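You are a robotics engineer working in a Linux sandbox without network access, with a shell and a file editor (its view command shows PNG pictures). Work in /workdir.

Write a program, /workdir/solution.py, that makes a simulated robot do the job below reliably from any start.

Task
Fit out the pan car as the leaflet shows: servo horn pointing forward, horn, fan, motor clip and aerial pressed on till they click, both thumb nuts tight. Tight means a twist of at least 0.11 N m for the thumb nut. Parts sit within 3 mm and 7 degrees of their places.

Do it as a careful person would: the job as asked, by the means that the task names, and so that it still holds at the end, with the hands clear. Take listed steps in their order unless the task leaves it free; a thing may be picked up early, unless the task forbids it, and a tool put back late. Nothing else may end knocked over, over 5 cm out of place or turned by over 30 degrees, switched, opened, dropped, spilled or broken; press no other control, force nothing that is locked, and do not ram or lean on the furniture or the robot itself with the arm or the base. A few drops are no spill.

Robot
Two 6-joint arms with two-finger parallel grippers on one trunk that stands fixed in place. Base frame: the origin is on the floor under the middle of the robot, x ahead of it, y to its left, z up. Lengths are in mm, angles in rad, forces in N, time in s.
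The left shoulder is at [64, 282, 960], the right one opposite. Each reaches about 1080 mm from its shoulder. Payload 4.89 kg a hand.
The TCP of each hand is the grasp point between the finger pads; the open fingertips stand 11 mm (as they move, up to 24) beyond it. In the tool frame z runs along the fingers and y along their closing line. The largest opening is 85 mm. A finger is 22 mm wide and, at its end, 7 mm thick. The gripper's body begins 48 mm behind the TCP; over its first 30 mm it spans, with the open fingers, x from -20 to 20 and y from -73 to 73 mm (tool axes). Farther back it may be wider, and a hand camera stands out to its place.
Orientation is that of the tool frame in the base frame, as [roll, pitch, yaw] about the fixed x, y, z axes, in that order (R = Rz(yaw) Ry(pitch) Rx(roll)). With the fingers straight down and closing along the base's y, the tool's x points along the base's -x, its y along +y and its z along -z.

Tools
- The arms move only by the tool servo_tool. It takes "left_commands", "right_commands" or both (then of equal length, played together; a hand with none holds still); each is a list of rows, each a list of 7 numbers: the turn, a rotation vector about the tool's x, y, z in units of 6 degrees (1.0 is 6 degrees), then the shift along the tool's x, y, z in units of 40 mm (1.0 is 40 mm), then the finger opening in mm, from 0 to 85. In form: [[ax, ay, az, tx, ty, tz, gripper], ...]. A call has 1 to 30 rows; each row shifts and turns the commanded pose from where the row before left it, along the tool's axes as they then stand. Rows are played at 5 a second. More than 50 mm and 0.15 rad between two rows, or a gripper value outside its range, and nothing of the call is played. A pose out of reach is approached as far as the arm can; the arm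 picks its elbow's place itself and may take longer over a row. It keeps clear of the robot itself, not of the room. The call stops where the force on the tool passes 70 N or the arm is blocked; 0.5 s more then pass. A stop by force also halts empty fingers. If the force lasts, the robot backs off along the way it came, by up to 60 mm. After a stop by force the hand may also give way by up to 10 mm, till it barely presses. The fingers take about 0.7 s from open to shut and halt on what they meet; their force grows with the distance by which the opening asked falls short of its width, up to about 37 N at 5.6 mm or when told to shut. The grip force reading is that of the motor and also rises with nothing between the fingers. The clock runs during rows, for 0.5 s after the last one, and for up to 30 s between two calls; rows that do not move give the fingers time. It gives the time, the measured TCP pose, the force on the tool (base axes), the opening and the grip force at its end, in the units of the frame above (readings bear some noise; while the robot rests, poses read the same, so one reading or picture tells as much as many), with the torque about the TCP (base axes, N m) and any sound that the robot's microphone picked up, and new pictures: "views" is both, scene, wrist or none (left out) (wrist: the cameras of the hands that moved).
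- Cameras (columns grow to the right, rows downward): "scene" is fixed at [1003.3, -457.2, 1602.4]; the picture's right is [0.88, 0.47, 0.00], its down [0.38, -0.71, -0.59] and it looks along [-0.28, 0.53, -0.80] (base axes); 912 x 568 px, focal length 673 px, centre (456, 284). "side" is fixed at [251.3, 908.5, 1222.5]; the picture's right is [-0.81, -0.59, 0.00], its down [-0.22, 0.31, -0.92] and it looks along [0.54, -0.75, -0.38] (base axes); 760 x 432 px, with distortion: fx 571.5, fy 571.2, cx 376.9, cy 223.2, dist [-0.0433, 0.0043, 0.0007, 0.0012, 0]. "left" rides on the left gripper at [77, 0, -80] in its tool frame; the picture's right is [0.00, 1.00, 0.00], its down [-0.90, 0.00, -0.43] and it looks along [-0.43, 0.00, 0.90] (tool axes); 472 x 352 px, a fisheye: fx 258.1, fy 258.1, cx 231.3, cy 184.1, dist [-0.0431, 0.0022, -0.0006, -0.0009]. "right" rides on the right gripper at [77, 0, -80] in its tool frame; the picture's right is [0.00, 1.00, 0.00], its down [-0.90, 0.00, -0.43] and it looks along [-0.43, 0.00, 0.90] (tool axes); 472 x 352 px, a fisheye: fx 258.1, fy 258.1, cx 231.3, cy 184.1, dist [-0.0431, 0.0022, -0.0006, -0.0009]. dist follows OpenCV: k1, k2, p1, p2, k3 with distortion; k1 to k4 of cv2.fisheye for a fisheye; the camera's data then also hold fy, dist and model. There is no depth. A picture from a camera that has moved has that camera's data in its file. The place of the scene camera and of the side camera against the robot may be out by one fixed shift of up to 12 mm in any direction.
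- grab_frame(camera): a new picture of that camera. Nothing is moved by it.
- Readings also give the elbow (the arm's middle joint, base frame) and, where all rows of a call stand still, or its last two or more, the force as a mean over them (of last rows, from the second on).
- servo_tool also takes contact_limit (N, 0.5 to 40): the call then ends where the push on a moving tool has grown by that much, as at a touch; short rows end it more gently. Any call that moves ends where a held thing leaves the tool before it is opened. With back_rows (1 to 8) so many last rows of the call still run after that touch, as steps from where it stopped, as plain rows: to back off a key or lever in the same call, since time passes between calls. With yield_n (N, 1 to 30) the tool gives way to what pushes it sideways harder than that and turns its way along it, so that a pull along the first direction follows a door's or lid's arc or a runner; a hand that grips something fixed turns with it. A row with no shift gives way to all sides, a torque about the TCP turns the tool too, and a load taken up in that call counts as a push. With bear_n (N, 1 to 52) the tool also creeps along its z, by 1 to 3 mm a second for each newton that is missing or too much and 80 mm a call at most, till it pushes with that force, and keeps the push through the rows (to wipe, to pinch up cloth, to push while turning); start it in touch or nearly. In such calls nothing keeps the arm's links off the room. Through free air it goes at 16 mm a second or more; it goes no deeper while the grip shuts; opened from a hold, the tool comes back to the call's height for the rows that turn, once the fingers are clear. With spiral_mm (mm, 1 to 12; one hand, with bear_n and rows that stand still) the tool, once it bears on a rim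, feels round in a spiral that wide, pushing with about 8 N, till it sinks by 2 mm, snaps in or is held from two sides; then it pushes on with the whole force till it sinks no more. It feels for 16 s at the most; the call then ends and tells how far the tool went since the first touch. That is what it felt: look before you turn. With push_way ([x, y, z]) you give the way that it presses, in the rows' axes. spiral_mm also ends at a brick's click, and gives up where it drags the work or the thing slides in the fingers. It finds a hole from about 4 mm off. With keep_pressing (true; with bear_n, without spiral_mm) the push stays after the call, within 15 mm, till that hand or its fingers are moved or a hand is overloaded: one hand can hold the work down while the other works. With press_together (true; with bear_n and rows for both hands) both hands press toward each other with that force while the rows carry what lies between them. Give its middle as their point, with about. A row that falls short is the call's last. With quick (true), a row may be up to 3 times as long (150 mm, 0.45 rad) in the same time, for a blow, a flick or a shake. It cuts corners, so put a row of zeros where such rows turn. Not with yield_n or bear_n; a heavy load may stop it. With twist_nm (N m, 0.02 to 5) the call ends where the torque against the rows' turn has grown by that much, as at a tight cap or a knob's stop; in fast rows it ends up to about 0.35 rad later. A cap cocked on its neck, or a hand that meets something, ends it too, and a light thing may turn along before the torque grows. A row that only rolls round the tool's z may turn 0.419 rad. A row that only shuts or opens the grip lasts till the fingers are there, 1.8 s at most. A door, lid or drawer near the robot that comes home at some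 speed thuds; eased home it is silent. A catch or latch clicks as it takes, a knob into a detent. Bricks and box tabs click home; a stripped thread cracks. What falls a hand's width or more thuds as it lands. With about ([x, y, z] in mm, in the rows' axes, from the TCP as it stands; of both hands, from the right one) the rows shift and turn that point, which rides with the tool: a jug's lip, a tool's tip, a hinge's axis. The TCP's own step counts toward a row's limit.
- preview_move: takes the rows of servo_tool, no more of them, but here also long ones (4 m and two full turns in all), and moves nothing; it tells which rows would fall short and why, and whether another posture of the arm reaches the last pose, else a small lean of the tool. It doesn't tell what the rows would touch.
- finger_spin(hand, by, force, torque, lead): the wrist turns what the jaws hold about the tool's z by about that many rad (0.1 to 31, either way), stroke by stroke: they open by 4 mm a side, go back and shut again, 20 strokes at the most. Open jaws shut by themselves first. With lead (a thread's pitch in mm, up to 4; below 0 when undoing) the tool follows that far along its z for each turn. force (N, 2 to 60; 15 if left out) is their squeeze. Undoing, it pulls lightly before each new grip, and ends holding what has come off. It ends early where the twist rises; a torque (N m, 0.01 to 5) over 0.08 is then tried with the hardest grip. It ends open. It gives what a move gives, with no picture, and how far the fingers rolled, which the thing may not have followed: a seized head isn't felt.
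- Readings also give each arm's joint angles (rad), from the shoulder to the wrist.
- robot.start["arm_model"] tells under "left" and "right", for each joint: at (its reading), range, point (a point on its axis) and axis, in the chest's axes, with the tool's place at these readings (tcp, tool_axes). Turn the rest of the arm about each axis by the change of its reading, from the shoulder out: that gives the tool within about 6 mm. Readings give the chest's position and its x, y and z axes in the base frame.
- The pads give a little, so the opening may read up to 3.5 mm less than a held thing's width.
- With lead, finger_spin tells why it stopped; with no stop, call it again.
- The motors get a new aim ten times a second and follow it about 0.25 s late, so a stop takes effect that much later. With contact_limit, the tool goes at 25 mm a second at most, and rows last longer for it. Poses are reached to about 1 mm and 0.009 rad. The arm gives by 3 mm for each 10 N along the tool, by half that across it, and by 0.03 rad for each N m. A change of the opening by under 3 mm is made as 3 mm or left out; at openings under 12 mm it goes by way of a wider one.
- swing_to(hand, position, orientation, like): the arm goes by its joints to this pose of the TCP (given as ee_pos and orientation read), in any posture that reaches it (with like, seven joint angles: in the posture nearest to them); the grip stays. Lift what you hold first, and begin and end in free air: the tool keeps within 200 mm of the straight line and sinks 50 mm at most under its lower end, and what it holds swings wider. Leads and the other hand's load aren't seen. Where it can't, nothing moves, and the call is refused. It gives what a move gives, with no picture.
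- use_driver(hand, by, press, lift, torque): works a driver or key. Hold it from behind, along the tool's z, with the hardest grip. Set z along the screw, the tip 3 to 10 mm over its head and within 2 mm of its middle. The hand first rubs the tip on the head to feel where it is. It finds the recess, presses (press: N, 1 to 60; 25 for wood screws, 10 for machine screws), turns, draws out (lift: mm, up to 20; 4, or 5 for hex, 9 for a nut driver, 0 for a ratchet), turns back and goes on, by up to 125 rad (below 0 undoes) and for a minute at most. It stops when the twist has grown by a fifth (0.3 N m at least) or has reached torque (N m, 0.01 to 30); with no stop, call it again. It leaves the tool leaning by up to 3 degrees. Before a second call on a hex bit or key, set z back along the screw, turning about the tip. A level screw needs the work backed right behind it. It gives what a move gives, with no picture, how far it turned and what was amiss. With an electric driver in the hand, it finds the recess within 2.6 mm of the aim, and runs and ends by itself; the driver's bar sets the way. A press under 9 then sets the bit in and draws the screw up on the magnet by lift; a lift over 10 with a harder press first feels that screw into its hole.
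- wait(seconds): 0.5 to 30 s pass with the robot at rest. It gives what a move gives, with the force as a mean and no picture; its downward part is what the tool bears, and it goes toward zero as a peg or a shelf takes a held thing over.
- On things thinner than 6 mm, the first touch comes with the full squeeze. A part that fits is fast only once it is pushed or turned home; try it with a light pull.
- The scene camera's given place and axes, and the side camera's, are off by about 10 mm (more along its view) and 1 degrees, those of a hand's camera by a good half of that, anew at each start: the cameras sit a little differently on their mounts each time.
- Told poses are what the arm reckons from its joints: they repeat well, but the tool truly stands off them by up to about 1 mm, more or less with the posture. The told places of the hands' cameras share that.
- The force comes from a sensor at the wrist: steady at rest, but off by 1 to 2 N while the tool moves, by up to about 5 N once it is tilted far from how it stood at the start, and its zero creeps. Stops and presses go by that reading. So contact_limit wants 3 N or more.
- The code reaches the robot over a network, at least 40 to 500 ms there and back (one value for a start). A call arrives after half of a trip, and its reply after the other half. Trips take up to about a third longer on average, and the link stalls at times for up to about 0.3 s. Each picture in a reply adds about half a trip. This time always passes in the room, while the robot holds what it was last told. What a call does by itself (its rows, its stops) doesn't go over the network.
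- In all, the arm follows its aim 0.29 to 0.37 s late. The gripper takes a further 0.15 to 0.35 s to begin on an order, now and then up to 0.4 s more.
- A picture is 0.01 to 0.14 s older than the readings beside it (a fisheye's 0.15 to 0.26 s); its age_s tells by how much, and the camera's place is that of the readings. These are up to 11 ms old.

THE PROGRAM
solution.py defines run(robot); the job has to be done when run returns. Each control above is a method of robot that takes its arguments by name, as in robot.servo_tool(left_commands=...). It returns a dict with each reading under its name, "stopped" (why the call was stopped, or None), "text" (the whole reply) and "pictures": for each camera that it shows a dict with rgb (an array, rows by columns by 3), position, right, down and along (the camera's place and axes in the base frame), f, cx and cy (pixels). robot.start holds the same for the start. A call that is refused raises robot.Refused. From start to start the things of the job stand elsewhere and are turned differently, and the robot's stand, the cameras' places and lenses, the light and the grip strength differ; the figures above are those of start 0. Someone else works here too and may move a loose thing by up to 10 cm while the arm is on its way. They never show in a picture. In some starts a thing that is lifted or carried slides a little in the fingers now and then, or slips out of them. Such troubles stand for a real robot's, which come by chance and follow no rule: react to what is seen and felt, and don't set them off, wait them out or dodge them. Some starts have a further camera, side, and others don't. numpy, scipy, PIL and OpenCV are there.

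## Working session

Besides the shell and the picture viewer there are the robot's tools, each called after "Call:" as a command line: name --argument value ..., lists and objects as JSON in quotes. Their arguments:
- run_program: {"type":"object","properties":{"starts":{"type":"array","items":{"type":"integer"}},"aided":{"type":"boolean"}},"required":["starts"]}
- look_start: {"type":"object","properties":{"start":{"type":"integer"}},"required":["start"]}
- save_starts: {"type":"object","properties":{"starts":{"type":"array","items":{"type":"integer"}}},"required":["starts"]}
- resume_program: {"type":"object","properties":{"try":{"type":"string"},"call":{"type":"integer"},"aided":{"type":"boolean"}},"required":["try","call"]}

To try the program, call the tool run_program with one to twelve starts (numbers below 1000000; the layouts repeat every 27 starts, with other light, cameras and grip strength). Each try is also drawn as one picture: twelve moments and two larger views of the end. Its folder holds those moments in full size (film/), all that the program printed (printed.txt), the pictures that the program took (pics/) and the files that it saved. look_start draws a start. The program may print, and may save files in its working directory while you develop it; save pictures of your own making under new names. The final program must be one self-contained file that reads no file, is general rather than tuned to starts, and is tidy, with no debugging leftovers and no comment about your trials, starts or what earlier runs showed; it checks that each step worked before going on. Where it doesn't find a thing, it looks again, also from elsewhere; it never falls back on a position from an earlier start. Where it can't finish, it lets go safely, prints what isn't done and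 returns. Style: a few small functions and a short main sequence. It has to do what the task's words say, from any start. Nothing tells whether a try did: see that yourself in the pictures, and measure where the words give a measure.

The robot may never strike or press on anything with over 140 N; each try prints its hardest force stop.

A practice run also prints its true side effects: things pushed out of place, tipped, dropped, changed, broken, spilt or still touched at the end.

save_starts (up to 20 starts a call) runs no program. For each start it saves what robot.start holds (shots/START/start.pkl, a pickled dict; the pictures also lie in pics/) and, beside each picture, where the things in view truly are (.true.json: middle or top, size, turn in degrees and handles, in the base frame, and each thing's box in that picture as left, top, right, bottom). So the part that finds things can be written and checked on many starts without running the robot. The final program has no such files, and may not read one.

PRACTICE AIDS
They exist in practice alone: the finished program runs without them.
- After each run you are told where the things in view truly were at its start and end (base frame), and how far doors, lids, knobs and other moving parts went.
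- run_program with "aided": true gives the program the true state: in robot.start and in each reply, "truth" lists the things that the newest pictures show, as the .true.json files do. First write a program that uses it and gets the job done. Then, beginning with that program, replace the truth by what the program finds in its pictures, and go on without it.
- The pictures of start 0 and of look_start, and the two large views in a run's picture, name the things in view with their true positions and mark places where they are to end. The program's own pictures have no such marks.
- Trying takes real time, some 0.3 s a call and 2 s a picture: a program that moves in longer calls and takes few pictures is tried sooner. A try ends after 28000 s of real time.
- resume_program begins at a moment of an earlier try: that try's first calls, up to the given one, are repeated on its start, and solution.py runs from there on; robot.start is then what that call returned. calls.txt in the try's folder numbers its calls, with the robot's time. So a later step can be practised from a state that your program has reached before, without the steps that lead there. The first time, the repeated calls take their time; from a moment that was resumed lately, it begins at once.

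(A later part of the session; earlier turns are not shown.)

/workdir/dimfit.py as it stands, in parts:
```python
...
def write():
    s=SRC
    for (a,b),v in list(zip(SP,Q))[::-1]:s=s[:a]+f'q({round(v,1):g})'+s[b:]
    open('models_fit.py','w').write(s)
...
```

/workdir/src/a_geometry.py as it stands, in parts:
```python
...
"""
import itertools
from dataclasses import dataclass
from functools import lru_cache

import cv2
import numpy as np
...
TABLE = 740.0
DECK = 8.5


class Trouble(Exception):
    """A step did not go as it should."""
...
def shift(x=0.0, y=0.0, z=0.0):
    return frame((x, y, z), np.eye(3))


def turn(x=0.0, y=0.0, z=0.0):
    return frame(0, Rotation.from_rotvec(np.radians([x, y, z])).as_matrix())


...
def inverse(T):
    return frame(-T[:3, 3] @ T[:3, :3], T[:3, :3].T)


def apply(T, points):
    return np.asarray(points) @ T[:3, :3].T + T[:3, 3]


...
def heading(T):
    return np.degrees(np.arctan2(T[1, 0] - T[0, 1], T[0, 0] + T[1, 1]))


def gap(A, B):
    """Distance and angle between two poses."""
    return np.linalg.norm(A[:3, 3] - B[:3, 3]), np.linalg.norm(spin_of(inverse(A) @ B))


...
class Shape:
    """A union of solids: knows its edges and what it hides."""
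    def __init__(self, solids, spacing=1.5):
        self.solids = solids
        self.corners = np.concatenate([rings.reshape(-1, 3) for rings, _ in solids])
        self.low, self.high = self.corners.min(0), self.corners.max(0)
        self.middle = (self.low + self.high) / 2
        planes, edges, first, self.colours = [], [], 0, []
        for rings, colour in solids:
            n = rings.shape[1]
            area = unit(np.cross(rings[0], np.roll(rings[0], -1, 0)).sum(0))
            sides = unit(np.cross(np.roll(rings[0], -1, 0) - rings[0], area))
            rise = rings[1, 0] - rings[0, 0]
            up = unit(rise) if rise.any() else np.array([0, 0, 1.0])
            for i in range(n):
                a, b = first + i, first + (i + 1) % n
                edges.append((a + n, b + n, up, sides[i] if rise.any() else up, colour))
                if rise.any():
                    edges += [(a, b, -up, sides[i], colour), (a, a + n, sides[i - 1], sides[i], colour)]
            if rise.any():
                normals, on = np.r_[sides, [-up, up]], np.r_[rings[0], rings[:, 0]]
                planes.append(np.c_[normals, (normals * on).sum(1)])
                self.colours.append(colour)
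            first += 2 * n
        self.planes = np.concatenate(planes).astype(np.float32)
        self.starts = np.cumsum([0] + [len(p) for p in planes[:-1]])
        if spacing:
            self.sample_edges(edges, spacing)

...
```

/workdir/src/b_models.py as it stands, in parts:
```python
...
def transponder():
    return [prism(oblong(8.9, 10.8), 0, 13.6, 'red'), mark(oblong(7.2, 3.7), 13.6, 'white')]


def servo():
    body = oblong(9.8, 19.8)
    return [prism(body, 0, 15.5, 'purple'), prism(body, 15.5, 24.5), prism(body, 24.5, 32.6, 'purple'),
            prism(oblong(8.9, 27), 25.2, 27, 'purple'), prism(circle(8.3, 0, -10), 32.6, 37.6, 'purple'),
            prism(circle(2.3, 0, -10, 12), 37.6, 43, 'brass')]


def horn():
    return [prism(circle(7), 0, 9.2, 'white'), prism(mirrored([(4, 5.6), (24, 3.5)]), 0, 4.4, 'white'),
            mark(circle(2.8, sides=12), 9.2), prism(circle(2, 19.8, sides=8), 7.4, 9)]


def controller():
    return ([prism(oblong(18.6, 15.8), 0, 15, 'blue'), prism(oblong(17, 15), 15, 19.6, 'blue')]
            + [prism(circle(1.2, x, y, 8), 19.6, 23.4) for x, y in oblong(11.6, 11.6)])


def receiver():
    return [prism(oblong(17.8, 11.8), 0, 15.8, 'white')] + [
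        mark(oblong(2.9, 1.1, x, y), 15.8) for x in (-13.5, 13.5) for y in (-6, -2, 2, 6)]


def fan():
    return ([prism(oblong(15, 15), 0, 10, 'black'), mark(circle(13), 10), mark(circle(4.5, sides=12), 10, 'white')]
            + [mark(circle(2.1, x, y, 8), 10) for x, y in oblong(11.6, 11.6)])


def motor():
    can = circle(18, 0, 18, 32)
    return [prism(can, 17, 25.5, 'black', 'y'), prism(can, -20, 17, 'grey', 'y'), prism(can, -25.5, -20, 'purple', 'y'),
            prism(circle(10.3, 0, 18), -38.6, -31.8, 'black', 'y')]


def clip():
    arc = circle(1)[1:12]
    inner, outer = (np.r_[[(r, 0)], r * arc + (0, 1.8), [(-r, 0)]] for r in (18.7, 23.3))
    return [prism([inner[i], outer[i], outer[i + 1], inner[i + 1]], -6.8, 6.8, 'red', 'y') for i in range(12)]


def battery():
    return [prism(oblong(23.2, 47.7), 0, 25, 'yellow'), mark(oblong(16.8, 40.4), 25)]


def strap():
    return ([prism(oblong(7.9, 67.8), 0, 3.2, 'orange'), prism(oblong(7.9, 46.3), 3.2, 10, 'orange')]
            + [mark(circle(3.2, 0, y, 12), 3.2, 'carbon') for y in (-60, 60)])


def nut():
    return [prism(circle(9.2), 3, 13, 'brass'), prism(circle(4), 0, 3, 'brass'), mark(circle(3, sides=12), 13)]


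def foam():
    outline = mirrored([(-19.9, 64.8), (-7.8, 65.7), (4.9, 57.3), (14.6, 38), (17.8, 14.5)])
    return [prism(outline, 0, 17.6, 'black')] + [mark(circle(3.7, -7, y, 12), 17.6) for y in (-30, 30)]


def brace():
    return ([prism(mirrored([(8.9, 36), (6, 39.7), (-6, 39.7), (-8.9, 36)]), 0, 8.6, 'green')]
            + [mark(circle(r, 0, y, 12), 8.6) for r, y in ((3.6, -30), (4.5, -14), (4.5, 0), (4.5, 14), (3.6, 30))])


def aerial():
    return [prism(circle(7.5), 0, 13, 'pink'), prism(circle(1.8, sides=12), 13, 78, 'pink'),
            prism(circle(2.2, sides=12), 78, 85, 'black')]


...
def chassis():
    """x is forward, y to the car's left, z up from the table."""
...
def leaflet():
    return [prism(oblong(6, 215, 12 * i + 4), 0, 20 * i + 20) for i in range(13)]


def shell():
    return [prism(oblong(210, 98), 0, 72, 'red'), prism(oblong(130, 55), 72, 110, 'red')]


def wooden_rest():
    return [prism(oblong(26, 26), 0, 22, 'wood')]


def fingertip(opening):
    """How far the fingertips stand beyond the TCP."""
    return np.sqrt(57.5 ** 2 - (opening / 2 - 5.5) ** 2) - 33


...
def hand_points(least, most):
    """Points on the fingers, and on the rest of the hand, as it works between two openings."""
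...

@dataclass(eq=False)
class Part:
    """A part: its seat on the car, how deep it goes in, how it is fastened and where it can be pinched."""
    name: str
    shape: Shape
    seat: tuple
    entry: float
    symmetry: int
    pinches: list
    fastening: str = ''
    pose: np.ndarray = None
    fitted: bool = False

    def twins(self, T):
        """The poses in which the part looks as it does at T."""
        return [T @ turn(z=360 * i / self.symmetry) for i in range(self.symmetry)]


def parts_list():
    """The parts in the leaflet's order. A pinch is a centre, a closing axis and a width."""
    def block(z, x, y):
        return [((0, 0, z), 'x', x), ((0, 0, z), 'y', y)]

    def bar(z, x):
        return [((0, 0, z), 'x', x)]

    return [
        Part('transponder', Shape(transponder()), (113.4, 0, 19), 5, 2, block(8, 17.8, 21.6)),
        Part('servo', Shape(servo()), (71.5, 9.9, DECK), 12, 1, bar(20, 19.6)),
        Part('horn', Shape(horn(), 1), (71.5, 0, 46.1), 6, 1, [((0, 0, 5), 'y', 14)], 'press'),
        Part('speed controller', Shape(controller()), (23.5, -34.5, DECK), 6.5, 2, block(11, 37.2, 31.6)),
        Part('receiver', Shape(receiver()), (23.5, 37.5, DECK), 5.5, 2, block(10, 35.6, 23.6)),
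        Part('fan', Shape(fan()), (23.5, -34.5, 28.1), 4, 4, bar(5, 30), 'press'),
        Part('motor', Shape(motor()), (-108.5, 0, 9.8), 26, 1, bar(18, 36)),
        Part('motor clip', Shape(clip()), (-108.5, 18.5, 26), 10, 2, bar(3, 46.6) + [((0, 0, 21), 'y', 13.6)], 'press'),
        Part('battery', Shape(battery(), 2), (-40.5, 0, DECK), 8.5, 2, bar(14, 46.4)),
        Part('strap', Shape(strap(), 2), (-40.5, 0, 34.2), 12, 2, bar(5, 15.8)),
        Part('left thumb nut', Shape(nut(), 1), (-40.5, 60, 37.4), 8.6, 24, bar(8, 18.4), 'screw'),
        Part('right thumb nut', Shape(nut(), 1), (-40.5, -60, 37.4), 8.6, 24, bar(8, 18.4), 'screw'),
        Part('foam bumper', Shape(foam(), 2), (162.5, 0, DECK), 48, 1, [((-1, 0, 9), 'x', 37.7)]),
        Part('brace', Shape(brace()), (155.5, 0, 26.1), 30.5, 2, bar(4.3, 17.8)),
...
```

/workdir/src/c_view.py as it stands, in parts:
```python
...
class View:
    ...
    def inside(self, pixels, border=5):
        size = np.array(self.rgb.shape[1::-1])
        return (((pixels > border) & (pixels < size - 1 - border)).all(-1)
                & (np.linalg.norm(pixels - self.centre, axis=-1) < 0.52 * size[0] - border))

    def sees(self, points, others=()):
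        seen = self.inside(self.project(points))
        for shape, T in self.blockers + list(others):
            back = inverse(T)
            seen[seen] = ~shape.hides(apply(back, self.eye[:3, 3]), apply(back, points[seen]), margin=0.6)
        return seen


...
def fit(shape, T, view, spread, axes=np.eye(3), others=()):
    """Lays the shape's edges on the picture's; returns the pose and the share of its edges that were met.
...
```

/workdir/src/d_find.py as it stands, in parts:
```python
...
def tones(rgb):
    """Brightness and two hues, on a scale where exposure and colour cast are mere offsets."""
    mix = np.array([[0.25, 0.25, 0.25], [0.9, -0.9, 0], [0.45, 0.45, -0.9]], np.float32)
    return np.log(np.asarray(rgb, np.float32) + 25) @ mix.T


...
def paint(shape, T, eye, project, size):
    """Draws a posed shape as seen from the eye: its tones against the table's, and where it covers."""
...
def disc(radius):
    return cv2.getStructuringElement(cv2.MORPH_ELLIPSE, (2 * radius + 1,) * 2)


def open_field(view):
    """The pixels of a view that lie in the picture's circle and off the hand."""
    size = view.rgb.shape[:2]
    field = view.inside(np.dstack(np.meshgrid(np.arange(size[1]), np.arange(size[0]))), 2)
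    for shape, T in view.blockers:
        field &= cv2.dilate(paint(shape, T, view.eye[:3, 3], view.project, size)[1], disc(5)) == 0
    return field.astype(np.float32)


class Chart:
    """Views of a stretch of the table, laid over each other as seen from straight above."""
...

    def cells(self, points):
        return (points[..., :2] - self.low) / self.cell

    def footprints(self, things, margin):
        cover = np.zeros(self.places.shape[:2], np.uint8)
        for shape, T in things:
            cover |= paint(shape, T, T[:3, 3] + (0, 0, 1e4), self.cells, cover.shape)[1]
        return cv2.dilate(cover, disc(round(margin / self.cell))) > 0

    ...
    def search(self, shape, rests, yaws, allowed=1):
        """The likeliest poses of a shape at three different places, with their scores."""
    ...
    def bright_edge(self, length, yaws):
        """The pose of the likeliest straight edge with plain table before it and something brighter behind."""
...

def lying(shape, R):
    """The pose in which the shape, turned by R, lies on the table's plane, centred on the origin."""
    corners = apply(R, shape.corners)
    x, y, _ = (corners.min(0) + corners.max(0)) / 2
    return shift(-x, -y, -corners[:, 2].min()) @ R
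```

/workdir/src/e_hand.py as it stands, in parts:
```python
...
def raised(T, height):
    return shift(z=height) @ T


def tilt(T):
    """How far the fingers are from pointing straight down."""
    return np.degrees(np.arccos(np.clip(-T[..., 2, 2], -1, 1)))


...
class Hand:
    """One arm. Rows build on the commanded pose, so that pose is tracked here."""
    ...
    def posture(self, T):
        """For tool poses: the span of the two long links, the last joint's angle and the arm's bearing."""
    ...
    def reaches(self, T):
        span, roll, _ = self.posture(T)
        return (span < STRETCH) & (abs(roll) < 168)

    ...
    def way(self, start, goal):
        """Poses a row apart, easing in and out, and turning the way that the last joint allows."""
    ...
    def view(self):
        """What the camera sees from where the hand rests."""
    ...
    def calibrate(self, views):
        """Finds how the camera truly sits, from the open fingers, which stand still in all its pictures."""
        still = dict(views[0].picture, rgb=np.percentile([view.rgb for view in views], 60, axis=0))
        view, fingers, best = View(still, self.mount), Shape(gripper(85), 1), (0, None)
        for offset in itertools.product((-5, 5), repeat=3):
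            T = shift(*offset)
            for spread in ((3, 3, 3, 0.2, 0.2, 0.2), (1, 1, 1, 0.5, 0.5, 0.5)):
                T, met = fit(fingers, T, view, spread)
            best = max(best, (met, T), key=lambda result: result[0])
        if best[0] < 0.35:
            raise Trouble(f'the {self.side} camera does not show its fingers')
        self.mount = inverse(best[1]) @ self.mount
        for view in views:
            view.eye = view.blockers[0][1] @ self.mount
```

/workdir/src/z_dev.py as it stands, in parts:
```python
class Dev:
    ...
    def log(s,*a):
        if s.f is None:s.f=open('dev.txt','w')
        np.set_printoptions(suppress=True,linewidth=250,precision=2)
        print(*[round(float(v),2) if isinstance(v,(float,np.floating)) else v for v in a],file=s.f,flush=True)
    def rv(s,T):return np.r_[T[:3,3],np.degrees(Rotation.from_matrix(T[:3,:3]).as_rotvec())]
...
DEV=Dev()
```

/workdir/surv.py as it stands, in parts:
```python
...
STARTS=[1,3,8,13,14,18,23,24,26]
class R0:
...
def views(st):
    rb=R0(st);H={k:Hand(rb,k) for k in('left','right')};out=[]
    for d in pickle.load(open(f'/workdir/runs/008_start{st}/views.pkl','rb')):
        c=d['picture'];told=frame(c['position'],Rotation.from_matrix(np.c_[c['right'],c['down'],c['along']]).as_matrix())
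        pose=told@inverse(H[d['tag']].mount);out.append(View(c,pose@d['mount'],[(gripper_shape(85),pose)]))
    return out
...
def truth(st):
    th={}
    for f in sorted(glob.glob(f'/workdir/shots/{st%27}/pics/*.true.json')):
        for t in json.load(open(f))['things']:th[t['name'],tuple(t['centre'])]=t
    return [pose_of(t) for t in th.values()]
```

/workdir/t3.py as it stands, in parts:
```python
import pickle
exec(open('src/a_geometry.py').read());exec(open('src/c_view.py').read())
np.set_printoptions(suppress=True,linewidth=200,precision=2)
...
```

View /workdir/v/a.png

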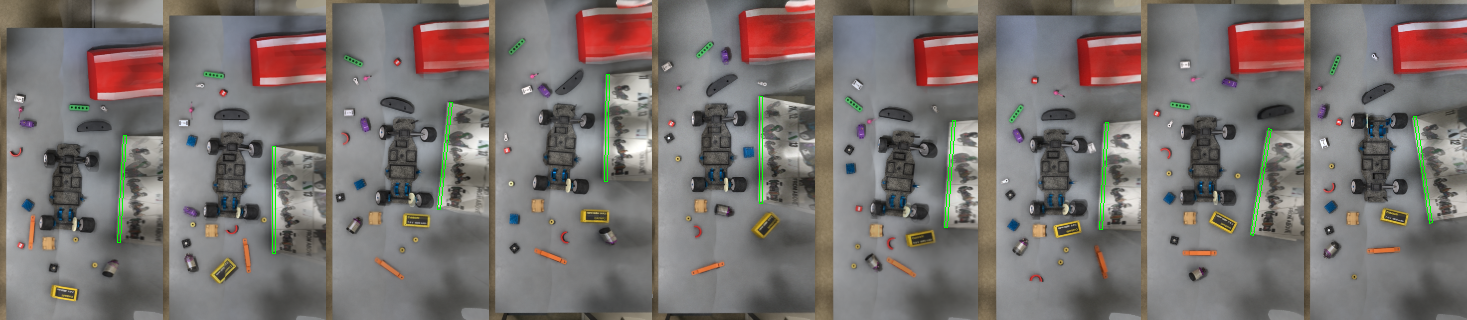

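```bash
cd /workdir && export OMP_NUM_THREADS=1 && python3 - <<'EOF'
s=open('src/b_models.py').read()
s=s[:s.index('@dataclass(eq=False)')]+'''@dataclass
class Grasp:
    """The tool's pose in a part's frame, the width between the pads, and how poor a hold that is."""
    pose: np.ndarray
    width: float
    cost: float


def pinch(axis, width, centre, deepest=13, cost=0.0, leans=range(-60, 61, 10)):
    """The grasps that close along an axis of a part, with the centre inside the pads."""
    grasps = []
    for flip, lean, depth, aside in itertools.product((0, 180), leans, (1, 2.5, 4, 6, 9, 13), (-6, 0, 6)):
        if depth <= deepest and (lean or not aside):
            pose = (shift(*centre) @ turn(z=flip + 90 * (axis == 'x')) @ turn(y=180 + lean)
                    @ shift(aside, 0, depth - fingertip(width)))
            grasps.append(Grasp(pose, width, cost + 1 / (1 + depth) + abs(aside) / 40))
    return grasps


@dataclass(eq=False)
class Part:
    """A part: its seat on the car, how deep it goes in, how it can be held and how it is fastened."""
    name: str
    shape: Shape
    seat: tuple
    entry: float
    symmetry: int
    grasps: list
    fastening: str = ''
    pose: np.ndarray = None
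    fitted: bool = False

    def twins(self, T):
        """The poses in which the part looks as it does at T."""
        return np.array([T @ turn(z=360 * i / self.symmetry) for i in range(self.symmetry)])

    def rests(self):
        """The ways in which it lies ready on the table."""
        return [lying(self.shape, turn(x=90 * (self.name == 'motor clip')))]


def parts_list():
    """The parts in the leaflet's order."""
    def block(z, x, y):
        return pinch('x', x, (0, 0, z)) + pinch('y', y, (0, 0, z))

    def bar(z, width, reach):
        return sum((pinch('x', width, (0, y, z), cost=0.6 * abs(y) / reach) for y in (-reach, 0, reach)), [])

    knurl = pinch('x', 18.4, (0, 0, 10.5), deepest=2.5)
    return [
        Part('transponder', Shape(transponder()), (113.4, 0, 19), 5, 2, block(9, 17.8, 21.6)),
        Part('servo', Shape(servo()), (71.5, 9.9, DECK), 12, 1, bar(24, 19.6, 12)),
        Part('horn', Shape(horn(), 1), (71.5, 0, 46.1), 6, 1, pinch('y', 14, (0, 0, 6)), 'press'),
        Part('speed controller', Shape(controller()), (23.5, -34.5, DECK), 6.5, 2, block(11, 37.2, 31.6)),
        Part('receiver', Shape(receiver()), (23.5, 37.5, DECK), 5.5, 2, block(11, 35.6, 23.6)),
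        Part('fan', Shape(fan()), (23.5, -34.5, 28.1), 4, 4, pinch('x', 30, (0, 0, 6)), 'press'),
        Part('motor', Shape(motor()), (-108.5, 0, 9.8), 26, 1, bar(16, 36, 12)),
        Part('motor clip', Shape(clip()), (-108.5, 18.5, 26), 10, 2,
             pinch('x', 46.6, (0, 0, 2), leans=range(-105, 106, 5)), 'press'),
        Part('battery', Shape(battery(), 2), (-40.5, 0, DECK), 8.5, 2, bar(17, 46.4, 25)),
        Part('strap', Shape(strap(), 2), (-40.5, 0, 34.2), 12, 2, bar(6, 15.8, 36)),
        Part('left thumb nut', Shape(nut(), 1), (-40.5, 60, 37.4), 8.6, 24, knurl, 'screw'),
        Part('right thumb nut', Shape(nut(), 1), (-40.5, -60, 37.4), 8.6, 24, knurl, 'screw'),
        Part('foam bumper', Shape(foam(), 2), (162.5, 0, DECK), 48, 1, pinch('x', 37.7, (-1, 0, 11))),
        Part('brace', Shape(brace()), (155.5, 0, 26.1), 30.5, 2, bar(5.5, 17.8, 26)),
        Part('aerial', Shape(aerial()), (23.5, 4, 9.5), 13, 24, pinch('x', 3.6, (0, 0, 22), deepest=6), 'press')]
'''
open('src/b_models.py','w').write(s)
s=open('src/d_find.py').read()
a=s.index("\n\ndef lying(shape, R):")
ly=s[a:];s=s[:a]
open('src/d_find.py','w').write(s)
open('src/a_geometry.py','a').write(ly)
EOF
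cat > src/g_plan.py <<'EOF'

# ---------------------------------------------------------------- choosing grasps and ways

HOVER = 45


class Relief:
    """The heights of things over the table, for telling where a hand has room."""
    CORNER = np.array([400, -700], np.float32)

    def __init__(self, things):
        self.heights = np.zeros((1800, 1100), np.uint8)
        solids = [apply(T, rings).reshape(-1, 3) - (*self.CORNER, TABLE) for shape, T in things for rings, _ in shape.solids]
        for corners in sorted(solids, key=lambda corners: corners[:, 2].max()):
            outline = cv2.convexHull(np.int32(16 * corners[:, :2]))
            cv2.fillConvexPoly(self.heights, outline, min(round(corners[:, 2].max()), 255), shift=4)
        self.grown = {margin: cv2.dilate(self.heights, disc(margin)) for margin in (1, 9)}

    def room(self, poses, points, margin):
        """For each pose, how far the lowest of its points stays above whatever is within margin of it."""
        x, y, z = np.moveaxis(np.float32(poses[:, :3, :3]) @ points.T + np.float32(poses[:, :3, 3:]), 1, 0)
        rows, columns = np.int32(y - self.CORNER[1] + 0.5), np.int32(x - self.CORNER[0] + 0.5)
        return (z - self.grown[margin].take(rows * self.heights.shape[1] + columns, mode='clip')).min(1) - TABLE

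    def free_spots(self, things, radius):
        """The roomiest place in each strip of the table, near the robot and among the things on it."""
        among = np.zeros_like(self.heights)
        corners = np.concatenate([apply(T, shape.corners)[:, :2] for shape, T in things]) - self.CORNER
        cv2.fillConvexPoly(among, cv2.convexHull(np.int32(corners)), 1)
        free = cv2.distanceTransform(np.uint8(self.heights == 0), cv2.DIST_L2, 5) * cv2.erode(among, disc(15))
        for row in range(450, 1250, 100):
            strip = np.minimum(free[row:row + 100, :450], radius + 70) - np.arange(450) / 20
            y, x = np.unravel_index(strip.argmax(), strip.shape)
            if free[row + y, x] > radius + 8:
                yield self.CORNER + (x, row + y)


def effort(hand, part, T, relief, hover=HOVER, slack=10, fuss=1.0):
    """For each grasp: how hard it is to hold the part so at T (infinite if it can't be done), and as which twin."""
    twins, widths = part.twins(T), np.array([grasp.width for grasp in part.grasps])
    poses = twins[:, None] @ np.array([grasp.pose for grasp in part.grasps])
    costs = fuss * (tilt(poses) / 50) ** 2 + abs(hand.posture(poses)[1]) / 1000
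    able = (tilt(poses) < 62) & hand.reaches(poses) & hand.reaches(raised(poses, hover))
    for width in set(widths):
        for points, margin, least in zip(hand_points(width, width + slack), (1, 9), (1.2, 4)):
            tried = able & (widths == width)
            able[tried] = relief.room(poses[tried], points, margin) > least
    costs[~able] = np.inf
    return costs.min(0), twins[costs.argmin(0)]


def plan(hands, bench, part):
    """The next carry: its hand, its grasp and the part's poses at both ends.

    The left hand seats every part; one that it can't take well from where it lies goes by way of the table.
    """
    relief, holds = Relief(bench.things(but=part)), np.array([grasp.cost for grasp in part.grasps])
    takes, sources = map(np.array, zip(*(effort(hand, part, part.pose, relief) for hand in hands)))
    to_go, goals = np.full(takes.shape, np.inf), np.zeros(sources.shape)
    to_go[0], goals[0] = effort(hands[0], part, bench.seat(part), relief, part.entry + 15, 5, part.fuss)
    if (takes + holds + to_go).min() > 1 + (holds + to_go).min():
        radius = np.linalg.norm(apply(part.rests()[0], part.shape.corners)[:, :2], axis=1).max()
        for spot, rest, yaw in (stops := list(itertools.product(
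                relief.free_spots(bench.things(), radius), part.rests(), np.arange(0, 360 / part.symmetry, 30)))):
            pass
        stops = [shift(*spot, TABLE) @ turn(z=yaw) @ rest for spot, rest, yaw in stops]
        efforts = [[effort(hand, part, T, relief, HOVER + 15, 14) for hand in hands] for T in stops]
        for _, T, both in ((_, T, both) for _ in range(3) for T, both in zip(stops, efforts)):
            there, twins = map(np.array, zip(*both))
            through = there + 1 + np.linalg.norm((T - part.pose)[:3, 3]) / 3000 + (there + holds + to_go).min()
            goals[through < to_go] = twins[through < to_go]
            to_go = np.minimum(to_go, through)
    total = takes + holds + to_go
    if total.min() == np.inf:
        raise Trouble('no grasp reaches it')
    side, index = np.unravel_index(total.argmin(), total.shape)
    DEV.log('  plan', part.name, total.min(), hands[side].side, 'tilts', tilt(sources[side, index] @ part.grasps[index].pose), tilt(goals[side, index] @ part.grasps[index].pose), 'grasp', part.grasps[index].pose[:3, 3], 'to', goals[side, index][:3, 3])  #D
    return hands[side], part.grasps[index], sources[side, index], goals[side, index]
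EOF
cat > src/f_bench.py <<'EOF'

# ---------------------------------------------------------------- what is known of the table

class Bench:
    """The car, its parts and the things that only stand in the way."""

    def __init__(self):
        self.chassis, self.car, self.parts, self.bystanders = Shape(chassis(), 2), None, parts_list(), []

    def seat(self, part):
        return self.car @ shift(*part.seat)

    def things(self, but=None):
        """Shape and pose of everything whose place is known."""
        parts = [(part.shape, self.seat(part) if part.fitted else part.pose) for part in self.parts if part is not but]
        return [(shape, T) for shape, T in self.bystanders + [(self.chassis, self.car)] + parts if T is not None]
EOF
sed -i "s/    fastening: str = ''/    fastening: str = ''\n    fuss: float = 6.0/" src/b_models.py
cat > t12.py <<'EOF'
from surv import *
DEV.log=lambda *a:None
for st in map(int,sys.argv[1:]):
    rb=R0(st);H=[Hand(rb,'left'),Hand(rb,'right')];B=Bench();t=time.time();out=[]
    for n,T in truth(st):
        if n=='car':B.car=T
        else:[p for p in B.parts if p.name.endswith(n) and p.pose is None][0].pose=T
    for p in B.parts:
        if p.pose is None:out.append(p.name+' unseen');p.fitted=True;continue
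        s=[]
        for k in range(4):
            try:h,g,a,b=plan(H,B,p)
            except Trouble:s.append('FAIL(%d,%d,%d)'%(*p.pose[:2,3],heading(p.pose)));break
            s.append('%s%d>%d'%(h.side[0],round(tilt(a@g.pose)),round(tilt(b@g.pose))));p.pose=b
            if gap(b,B.seat(p))[0]<1:break
        p.fitted=True
        if s not in(['l0>0'],['r0>0','l0>0']):out.append(p.name.split()[-1]+' '+','.join(s))
    print(st,'%.0fs'%(time.time()-t),' | '.join(out),flush=True)
EOF
python3 t12.py 0 2 4 6 8 10 12 14 16 18 20 22 24 26 > v/o1.txt & python3 t12.py 1 3 5 7 9 11 13 15 17 19 21 23 25 > v/o2.txt; wait; cat v/o1.txt v/o2.txt | sort -n
```

```text
0 5s transponder l10>10 | horn FAIL(983,197,73) | fan l10>10 | clip FAIL(618,222,76) | battery l10>10 | nut r10>10,l0>0
1 5s horn l10>10 | motor r30>30,l0>0 | clip FAIL(648,257,19) | nut r10>10,l0>0 | nut r0>0,l10>10
2 3s horn l10>10 | clip FAIL(775,-132,150) | battery r20>20,l0>0 | nut r20>20,l0>0 | nut l10>10
3 5s clip FAIL(861,-52,27) | nut l30>30,l0>0
4 1s motor l10>10 | clip FAIL(655,-105,-105) | battery l10>10 | strap FAIL(984,-188,6) | nut l10>10
5 6s servo l20>20 | fan l10>10 | motor r10>10,l0>0 | clip FAIL(705,87,91) | battery l10>10 | nut r10>10,l0>0
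6 4s receiver l10>10 | clip FAIL(669,-115,57) | strap l10>10 | nut r10>10,l0>0 | nut r30>30,l0>0 | bumper l10>10
7 6s servo l20>20 | clip FAIL(666,-52,-167) | battery r10>10,l0>0 | strap l10>10 | nut r30>30,l0>0
8 4s horn l10>10 | clip FAIL(651,302,99) | battery l20>20 | nut l20>20 | nut r10>10,l10>10
9 2s clip FAIL(815,-238,-68) | battery r10>10,l10>10 | strap r0>0,l10>10 | nut l10>10 | brace FAIL(1005,105,-4)
10 1s transponder l10>10 | clip FAIL(657,397,101) | battery l10>10 | strap l40>40,l0>0
11 5s clip FAIL(756,-152,126) | battery r10>10,l0>0 | strap FAIL(995,225,-4)
12 4s transponder l20>20 | controller l10>10 | fan l10>10 | clip FAIL(638,63,74)
13 4s motor FAIL(1055,-82,33) | clip FAIL(902,-91,-82) | battery l40>40,l0>0 | strap l10>10
14 3s horn l20>20 | controller l10>10 | clip FAIL(760,-67,97) | battery r40>40,l0>0
15 3s horn l20>20 | clip FAIL(680,63,12) | strap r30>30,l0>0 | nut l10>10 | nut l10>10
16 5s servo l0>0,l0>0 | fan l10>10 | motor r30>30,l0>0 | clip FAIL(693,74,-119) | battery l10>10 | strap l10>10 | nut l10>10
17 3s horn l50>50,l0>0 | fan l20>20 | clip FAIL(858,-153,-175) | battery l10>10 | strap l10>10
18 5s horn l40>40,l0>0 | controller l10>10 | fan l10>10 | motor r0>0,l10>10 | clip FAIL(902,-116,-100) | battery r20>20,l0>0 | nut l20>20
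19 3s motor r0>0,l10>10 | clip FAIL(740,106,-59) | battery r20>20,l0>0 | strap r10>10,l0>0 | nut l10>10 | brace FAIL(1017,439,160)
20 3s fan l10>10 | clip FAIL(726,-94,74) | battery FAIL(992,-115,2) | nut l20>20
21 4s fan l10>10 | clip FAIL(634,-97,128) | battery r10>10,l0>0 | strap r20>20,l0>0 | nut l10>10 | brace FAIL(1000,55,-179)
22 3s clip FAIL(700,-89,75) | nut l20>20
23 2s receiver FAIL(1037,265,-66) | clip FAIL(821,-266,176) | battery r20>20,l0>0 | strap FAIL(1089,-191,18) | nut r10>10,l0>0 | nut r0>0,l10>10
24 2s horn l10>10 | controller l10>10 | clip FAIL(680,241,133) | battery l10>10 | strap l10>10 | nut l10>10 | bumper FAIL(1122,413,102)
25 2s clip FAIL(901,-78,94) | battery r50>50,l0>0 | nut l20>20 | nut l20>20
26 3s clip FAIL(684,113,34) | battery l10>10 | nut l20>20
```

```bash
cd /workdir && export OMP_NUM_THREADS=1
cat > t13.py <<'EOF'
from surv import *
st=2
rb=R0(st);H=[Hand(rb,'left'),Hand(rb,'right')];B=Bench()
for n,T in truth(st):
    if n=='car':B.car=T
    else:[p for p in B.parts if p.name.endswith(n) and p.pose is None][0].pose=T
for p in B.parts[:7]:p.fitted=True
p=B.parts[7];R=Relief(B.things(but=p));G=np.array([g.pose for g in p.grasps])
f,b=hand_points(46.6,51.6)
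for name,T in(('seat',B.seat(p)),('lying',shift(700,-400,TABLE)@p.rests()[0]),('standing',shift(700,-400,TABLE))):
    P=T@G;rf=R.room(P,f,1);rb_=R.room(P,b,9);tl=np.round(tilt(P));cam=np.sign(np.round(P[:,2,0],2))
    dep=np.array([(apply(inverse(g),(0,0,2))) for g in G]);dep[:,2]=fingertip(46.6)-dep[:,2]
    print(name)
    for t in range(25,65,5):
        for c in(-1,1):
            m=(tl==t)&(cam==c)&(rf>1.2)
            if name=='lying':m&=np.abs(G[:,2,2])>0.01;m&=G[:,2,2]<0
            if m.any():print(' tilt',t,'cam',c,'n',m.sum(),'max depth',dep[m,2].max().round(),'bulk',rb_[m].max().round(1),'ok',(m&(rb_>4)).sum())
EOF
python3 t13.py
```

```text
seat
lying
 tilt 25 cam -1 n 3 max depth 2.0 bulk 26.8 ok 3
 tilt 25 cam 1 n 3 max depth 2.0 bulk 26.8 ok 3
 tilt 30 cam -1 n 2 max depth 2.0 bulk 25.7 ok 2
 tilt 30 cam 1 n 2 max depth 2.0 bulk 25.7 ok 2
 tilt 35 cam -1 n 2 max depth 2.0 bulk 24.5 ok 2
 tilt 35 cam 1 n 2 max depth 2.0 bulk 24.5 ok 2
 tilt 40 cam -1 n 2 max depth 2.0 bulk 23.1 ok 2
 tilt 40 cam 1 n 2 max depth 3.0 bulk 23.1 ok 2
 tilt 45 cam -1 n 2 max depth 3.0 bulk 14.3 ok 2
 tilt 45 cam 1 n 2 max depth 2.0 bulk 21.6 ok 2
 tilt 50 cam -1 n 2 max depth 2.0 bulk 2.1 ok 0
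 tilt 50 cam 1 n 2 max depth 2.0 bulk 20.1 ok 2
 tilt 55 cam -1 n 2 max depth 2.0 bulk -10.2 ok 0
 tilt 55 cam 1 n 2 max depth 2.0 bulk 15.6 ok 2
 tilt 60 cam -1 n 2 max depth 2.0 bulk -22.3 ok 0
 tilt 60 cam 1 n 2 max depth 2.0 bulk 4.7 ok 1
standing
```

```bash
cd /workdir && export OMP_NUM_THREADS=1 && python3 - <<'EOF'
s=open('src/d_find.py').read()
s=s.replace('''def open_field(view):
    """The pixels of a view that lie in the picture's circle and off the hand."""
    size = view.rgb.shape[:2]
    field = view.inside(np.dstack(np.meshgrid(np.arange(size[1]), np.arange(size[0]))), 2)
    for shape, T in view.blockers:
        field &= cv2.dilate(paint(shape, T, view.eye[:3, 3], view.project, size)[1], disc(5)) == 0
    return field.astype(np.float32)
''','''@lru_cache(32)
def open_field(view):
    """The pixels of a view that lie in the picture's circle and off the hand."""
    size = view.rgb.shape[:2]
    field = view.inside(np.dstack(np.meshgrid(np.arange(size[1]), np.arange(size[0]))), 2)
    for shape, T in view.blockers:
        field &= cv2.dilate(paint(shape, T, view.eye[:3, 3], view.project, size)[1], disc(5)) == 0
    return field.astype(np.float32)


def agreement(view, shape, T):
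    """How well the colours in a view suit the shape lying on the table at T."""
    image, cover = paint(shape, T, view.eye[:3, 3], view.project, view.rgb.shape[:2])
    window = cv2.dilate(cover, disc(5)) * open_field(view) > 0
    drawn, seen = (pixels - pixels.mean(0) for pixels in (cv2.blur(image, (2, 2))[window], tones(view.smooth[window])))
    return (drawn * seen).sum() / np.sqrt((drawn ** 2).sum() * ((seen ** 2).sum() + 0.1 * (drawn ** 2).sum()))


def settle(view, shape, T, yaws=(0,), others=()):
    """The best pose of a shape that lies on the table near T, or so turned, with its score."""
    best, middle = (0, T), shift(*apply(T, shape.middle))
    swing = min(12, 400 / np.linalg.norm(shape.high - shape.middle))
    for yaw in yaws:
        with suppress(Trouble):
            pose = middle @ turn(z=yaw) @ inverse(middle) @ T
            for spread in ((4, 4, 0.01, 0.01, 0.01, swing), (1, 1, 0.01, 0.01, 0.01, swing / 3)):
                pose, met = fit(shape, pose, view, spread, others=others)
            best = max(best, (np.sqrt(met * max(agreement(view, shape, pose), 0)), pose), key=first)
    return best
''')
s=s.replace('''    def cells(self, points):''','''    def best_view(self, shape, T):
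        corners = apply(T, shape.corners)
        return max(self.views, key=lambda view: view.sees(corners).mean() / np.linalg.norm(view.eye[:3, 3] - corners.mean(0)))

    def cells(self, points):''')
open('src/d_find.py','w').write(s)
s=open('src/a_geometry.py').read()
s=s.replace("import itertools\n","import itertools\nfrom contextlib import suppress\n").replace("from functools import lru_cache\n","from functools import lru_cache\nfrom operator import itemgetter\n").replace("DECK = 8.5\n","DECK = 8.5\nfirst = itemgetter(0)\n")
s=s.replace("planes, edges, first, self.colours = [], [], 0, []","planes, edges, count, self.colours = [], [], 0, []").replace("a, b = first + i, first + (i + 1) % n","a, b = count + i, count + (i + 1) % n").replace("first += 2 * n","count += 2 * n")
open('src/a_geometry.py','w').write(s)
s=open('src/e_hand.py').read()
s=s.replace("key=lambda result: result[0]","key=first")
open('src/e_hand.py','w').write(s)
EOF
cat >> src/f_bench.py <<'EOF'

    def find_car(self, chart):
        _, T = chart.search(self.chassis, [np.eye(4)], range(0, 360, 8))[0]
        score, self.car = settle(chart.best_view(self.chassis, T), self.chassis, T)
        DEV.log(' car', score, DEV.rv(self.car))  #D

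    def find_bystanders(self, chart):
        self.bystanders = [(Shape(leaflet(), 0), chart.bright_edge(420, range(-30, 31)))]
        for shape, yaws in ((Shape(shell(), 0), range(0, 180, 4)), (Shape(wooden_rest(), 0), range(0, 90, 15))):
            score, T = chart.search(shape, [np.eye(4)], yaws)[0]
            self.bystanders += [(shape, T)] * int(score > 0.4)

    def find_part(self, chart, part):
        """Looks for a part where no other thing is known to lie."""
        part.pose, yaws = None, np.arange(0, 360 / part.symmetry, 15)
        places = chart.search(part.shape, part.rests(), yaws, ~chart.footprints(self.things(), 4))
        found = [settle(chart.best_view(part.shape, T), part.shape, T, yaws[::2]) for score, T in places if score > 0.7 * places[0][0]]
        score, T = max(found, key=first)
        DEV.log(' find', part.name, np.array([p[0] for p in places]), np.array([f[0] for f in found]), DEV.rv(T))  #D
        part.pose = T if score > 0.4 else None
        return score  #D
EOF
cat > t14.py <<'EOF'
from surv import *
logs=[]
DEV.log=lambda *a:logs.append(a)
for st in STARTS[int(sys.argv[1])::2]:
    t=time.time();V=views(st);C=Chart(V,(590,-420),(1200,800),2);TR=truth(st);out=[];B=Bench()
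    C4=Chart(V,(590,-420),(1240,860),4)
    B.find_bystanders(C4);B.find_car(C4);T=[T for n,T in TR if n=='car'][0]
    out.append('car %.2f %.1f,%.1f'%(logs[-1][1],*gap(B.car,T)))
    for p in sorted(B.parts,key=lambda p:-np.linalg.norm(p.shape.high-p.shape.low)):
        B.find_part(C,p);f=logs[-1][3]
        tw=[W for n,T in TR if p.name.endswith(n) for W in p.twins(T)]
        g=min((gap(W,p.pose) for W in tw),key=lambda g:round(g[0]/5)*1000+g[1]) if p.pose is not None else (99,99)
        out.append(p.name.split()[-1][:5]+' '+'/'.join('%d'%(100*s) for s in f)+(' BAD %d,%d'%g if g[0]>3 or g[1]>8 else ''))
    print(st,'%.0fs'%(time.time()-t),' | '.join(out),flush=True)
EOF
python3 t14.py 0 > v/o1.txt 2>&1 & python3 t14.py 1 > v/o2.txt 2>&1; wait; cat v/o1.txt v/o2.txt | sort -n
```

```text
1 38s car 0.45 1.0,0.0 | bumpe 66/36/66 | strap 66/61/61 | batte 51 | aeria 59 | motor 50/16 | brace 63 | servo 46 | clip 62 | contr 50 | recei 59/9/6 | fan 51 | horn 52 | trans 52 | nut 61/68 | nut 61
3 36s car 0.46 0.7,0.5 | bumpe 68/42/29 | strap 60/59/50 | batte 45 | aeria 50 | motor 47/12/12 | brace 65 | servo 47 | clip 66 | contr 56 | recei 62/2/1 | fan 47 | horn 64 | trans 57 | nut 68/68 | nut 68
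8 36s car 0.44 0.7,0.5 | bumpe 42/44/43 BAD 311,4 | strap 65/54/58 | batte 42 | aeria 56 | motor 57/30 | brace 63 | servo 49 | clip 70 | contr 54 | recei 61/22 | fan 48 | horn 65 | trans 57 | nut 65/65 | nut 65
13 38s car 0.45 1.1,0.2 | bumpe 63/35/63 | strap 66/58/66 | batte 49 | aeria 56 | motor 55/14/24 | brace 67 | servo 43 | clip 38/60 | contr 51 | recei 62/0 | fan 51 | horn 60/14/19 | trans 50 | nut 58 | nut 23/25/50
14 37s car 0.48 0.4,0.0 | bumpe 63/59/72 | strap 73/73/63 | batte 47/9/10 | aeria 63 | motor 57 | brace 75 | servo 49 | clip 59 | contr 46 | recei 65 | fan 43/28 | horn 59/32 | trans 55 | nut 64/65 | nut 64
18 40s car 0.49 0.8,0.1 | bumpe 72/29/16 | strap 58/54/50 | batte 44 | aeria 59 | motor 56 | brace 67 | servo 53 | clip 60/36/15 | contr 49 | recei 59/1/10 | fan 54 | horn 45/1/1 | trans 50 | nut 63/66 | nut 63
23 41s car 0.44 1.2,0.1 | bumpe 69/65/69 | strap 59/59/53 | batte 50 | aeria 54/16 | motor 48 | brace 72 | servo 41 | clip 71 | contr 55 | recei 36 BAD 99,99 | fan 52 | horn 66 | trans 60 | nut 68/68 | nut 68
24 46s car 0.48 0.4,0.0 | bumpe 61/45/63 | strap 64/64/62 | batte 46 | aeria 58 | motor 41 | brace 64 | servo 45 | clip 68 | contr 48 | recei 56 | fan 58 | horn 64 | trans 54 | nut 66/70 | nut 66
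26 40s car 0.48 0.9,0.2 | bumpe 64/64/34 | strap 62/62/65 BAD 3,0 | batte 47 | aeria 68 | motor 55/7/25 | brace 75 | servo 43 | clip 70 | contr 52 | recei 57 | fan 51 | horn 47/28 | trans 62 | nut 71/65 | nut 65
```

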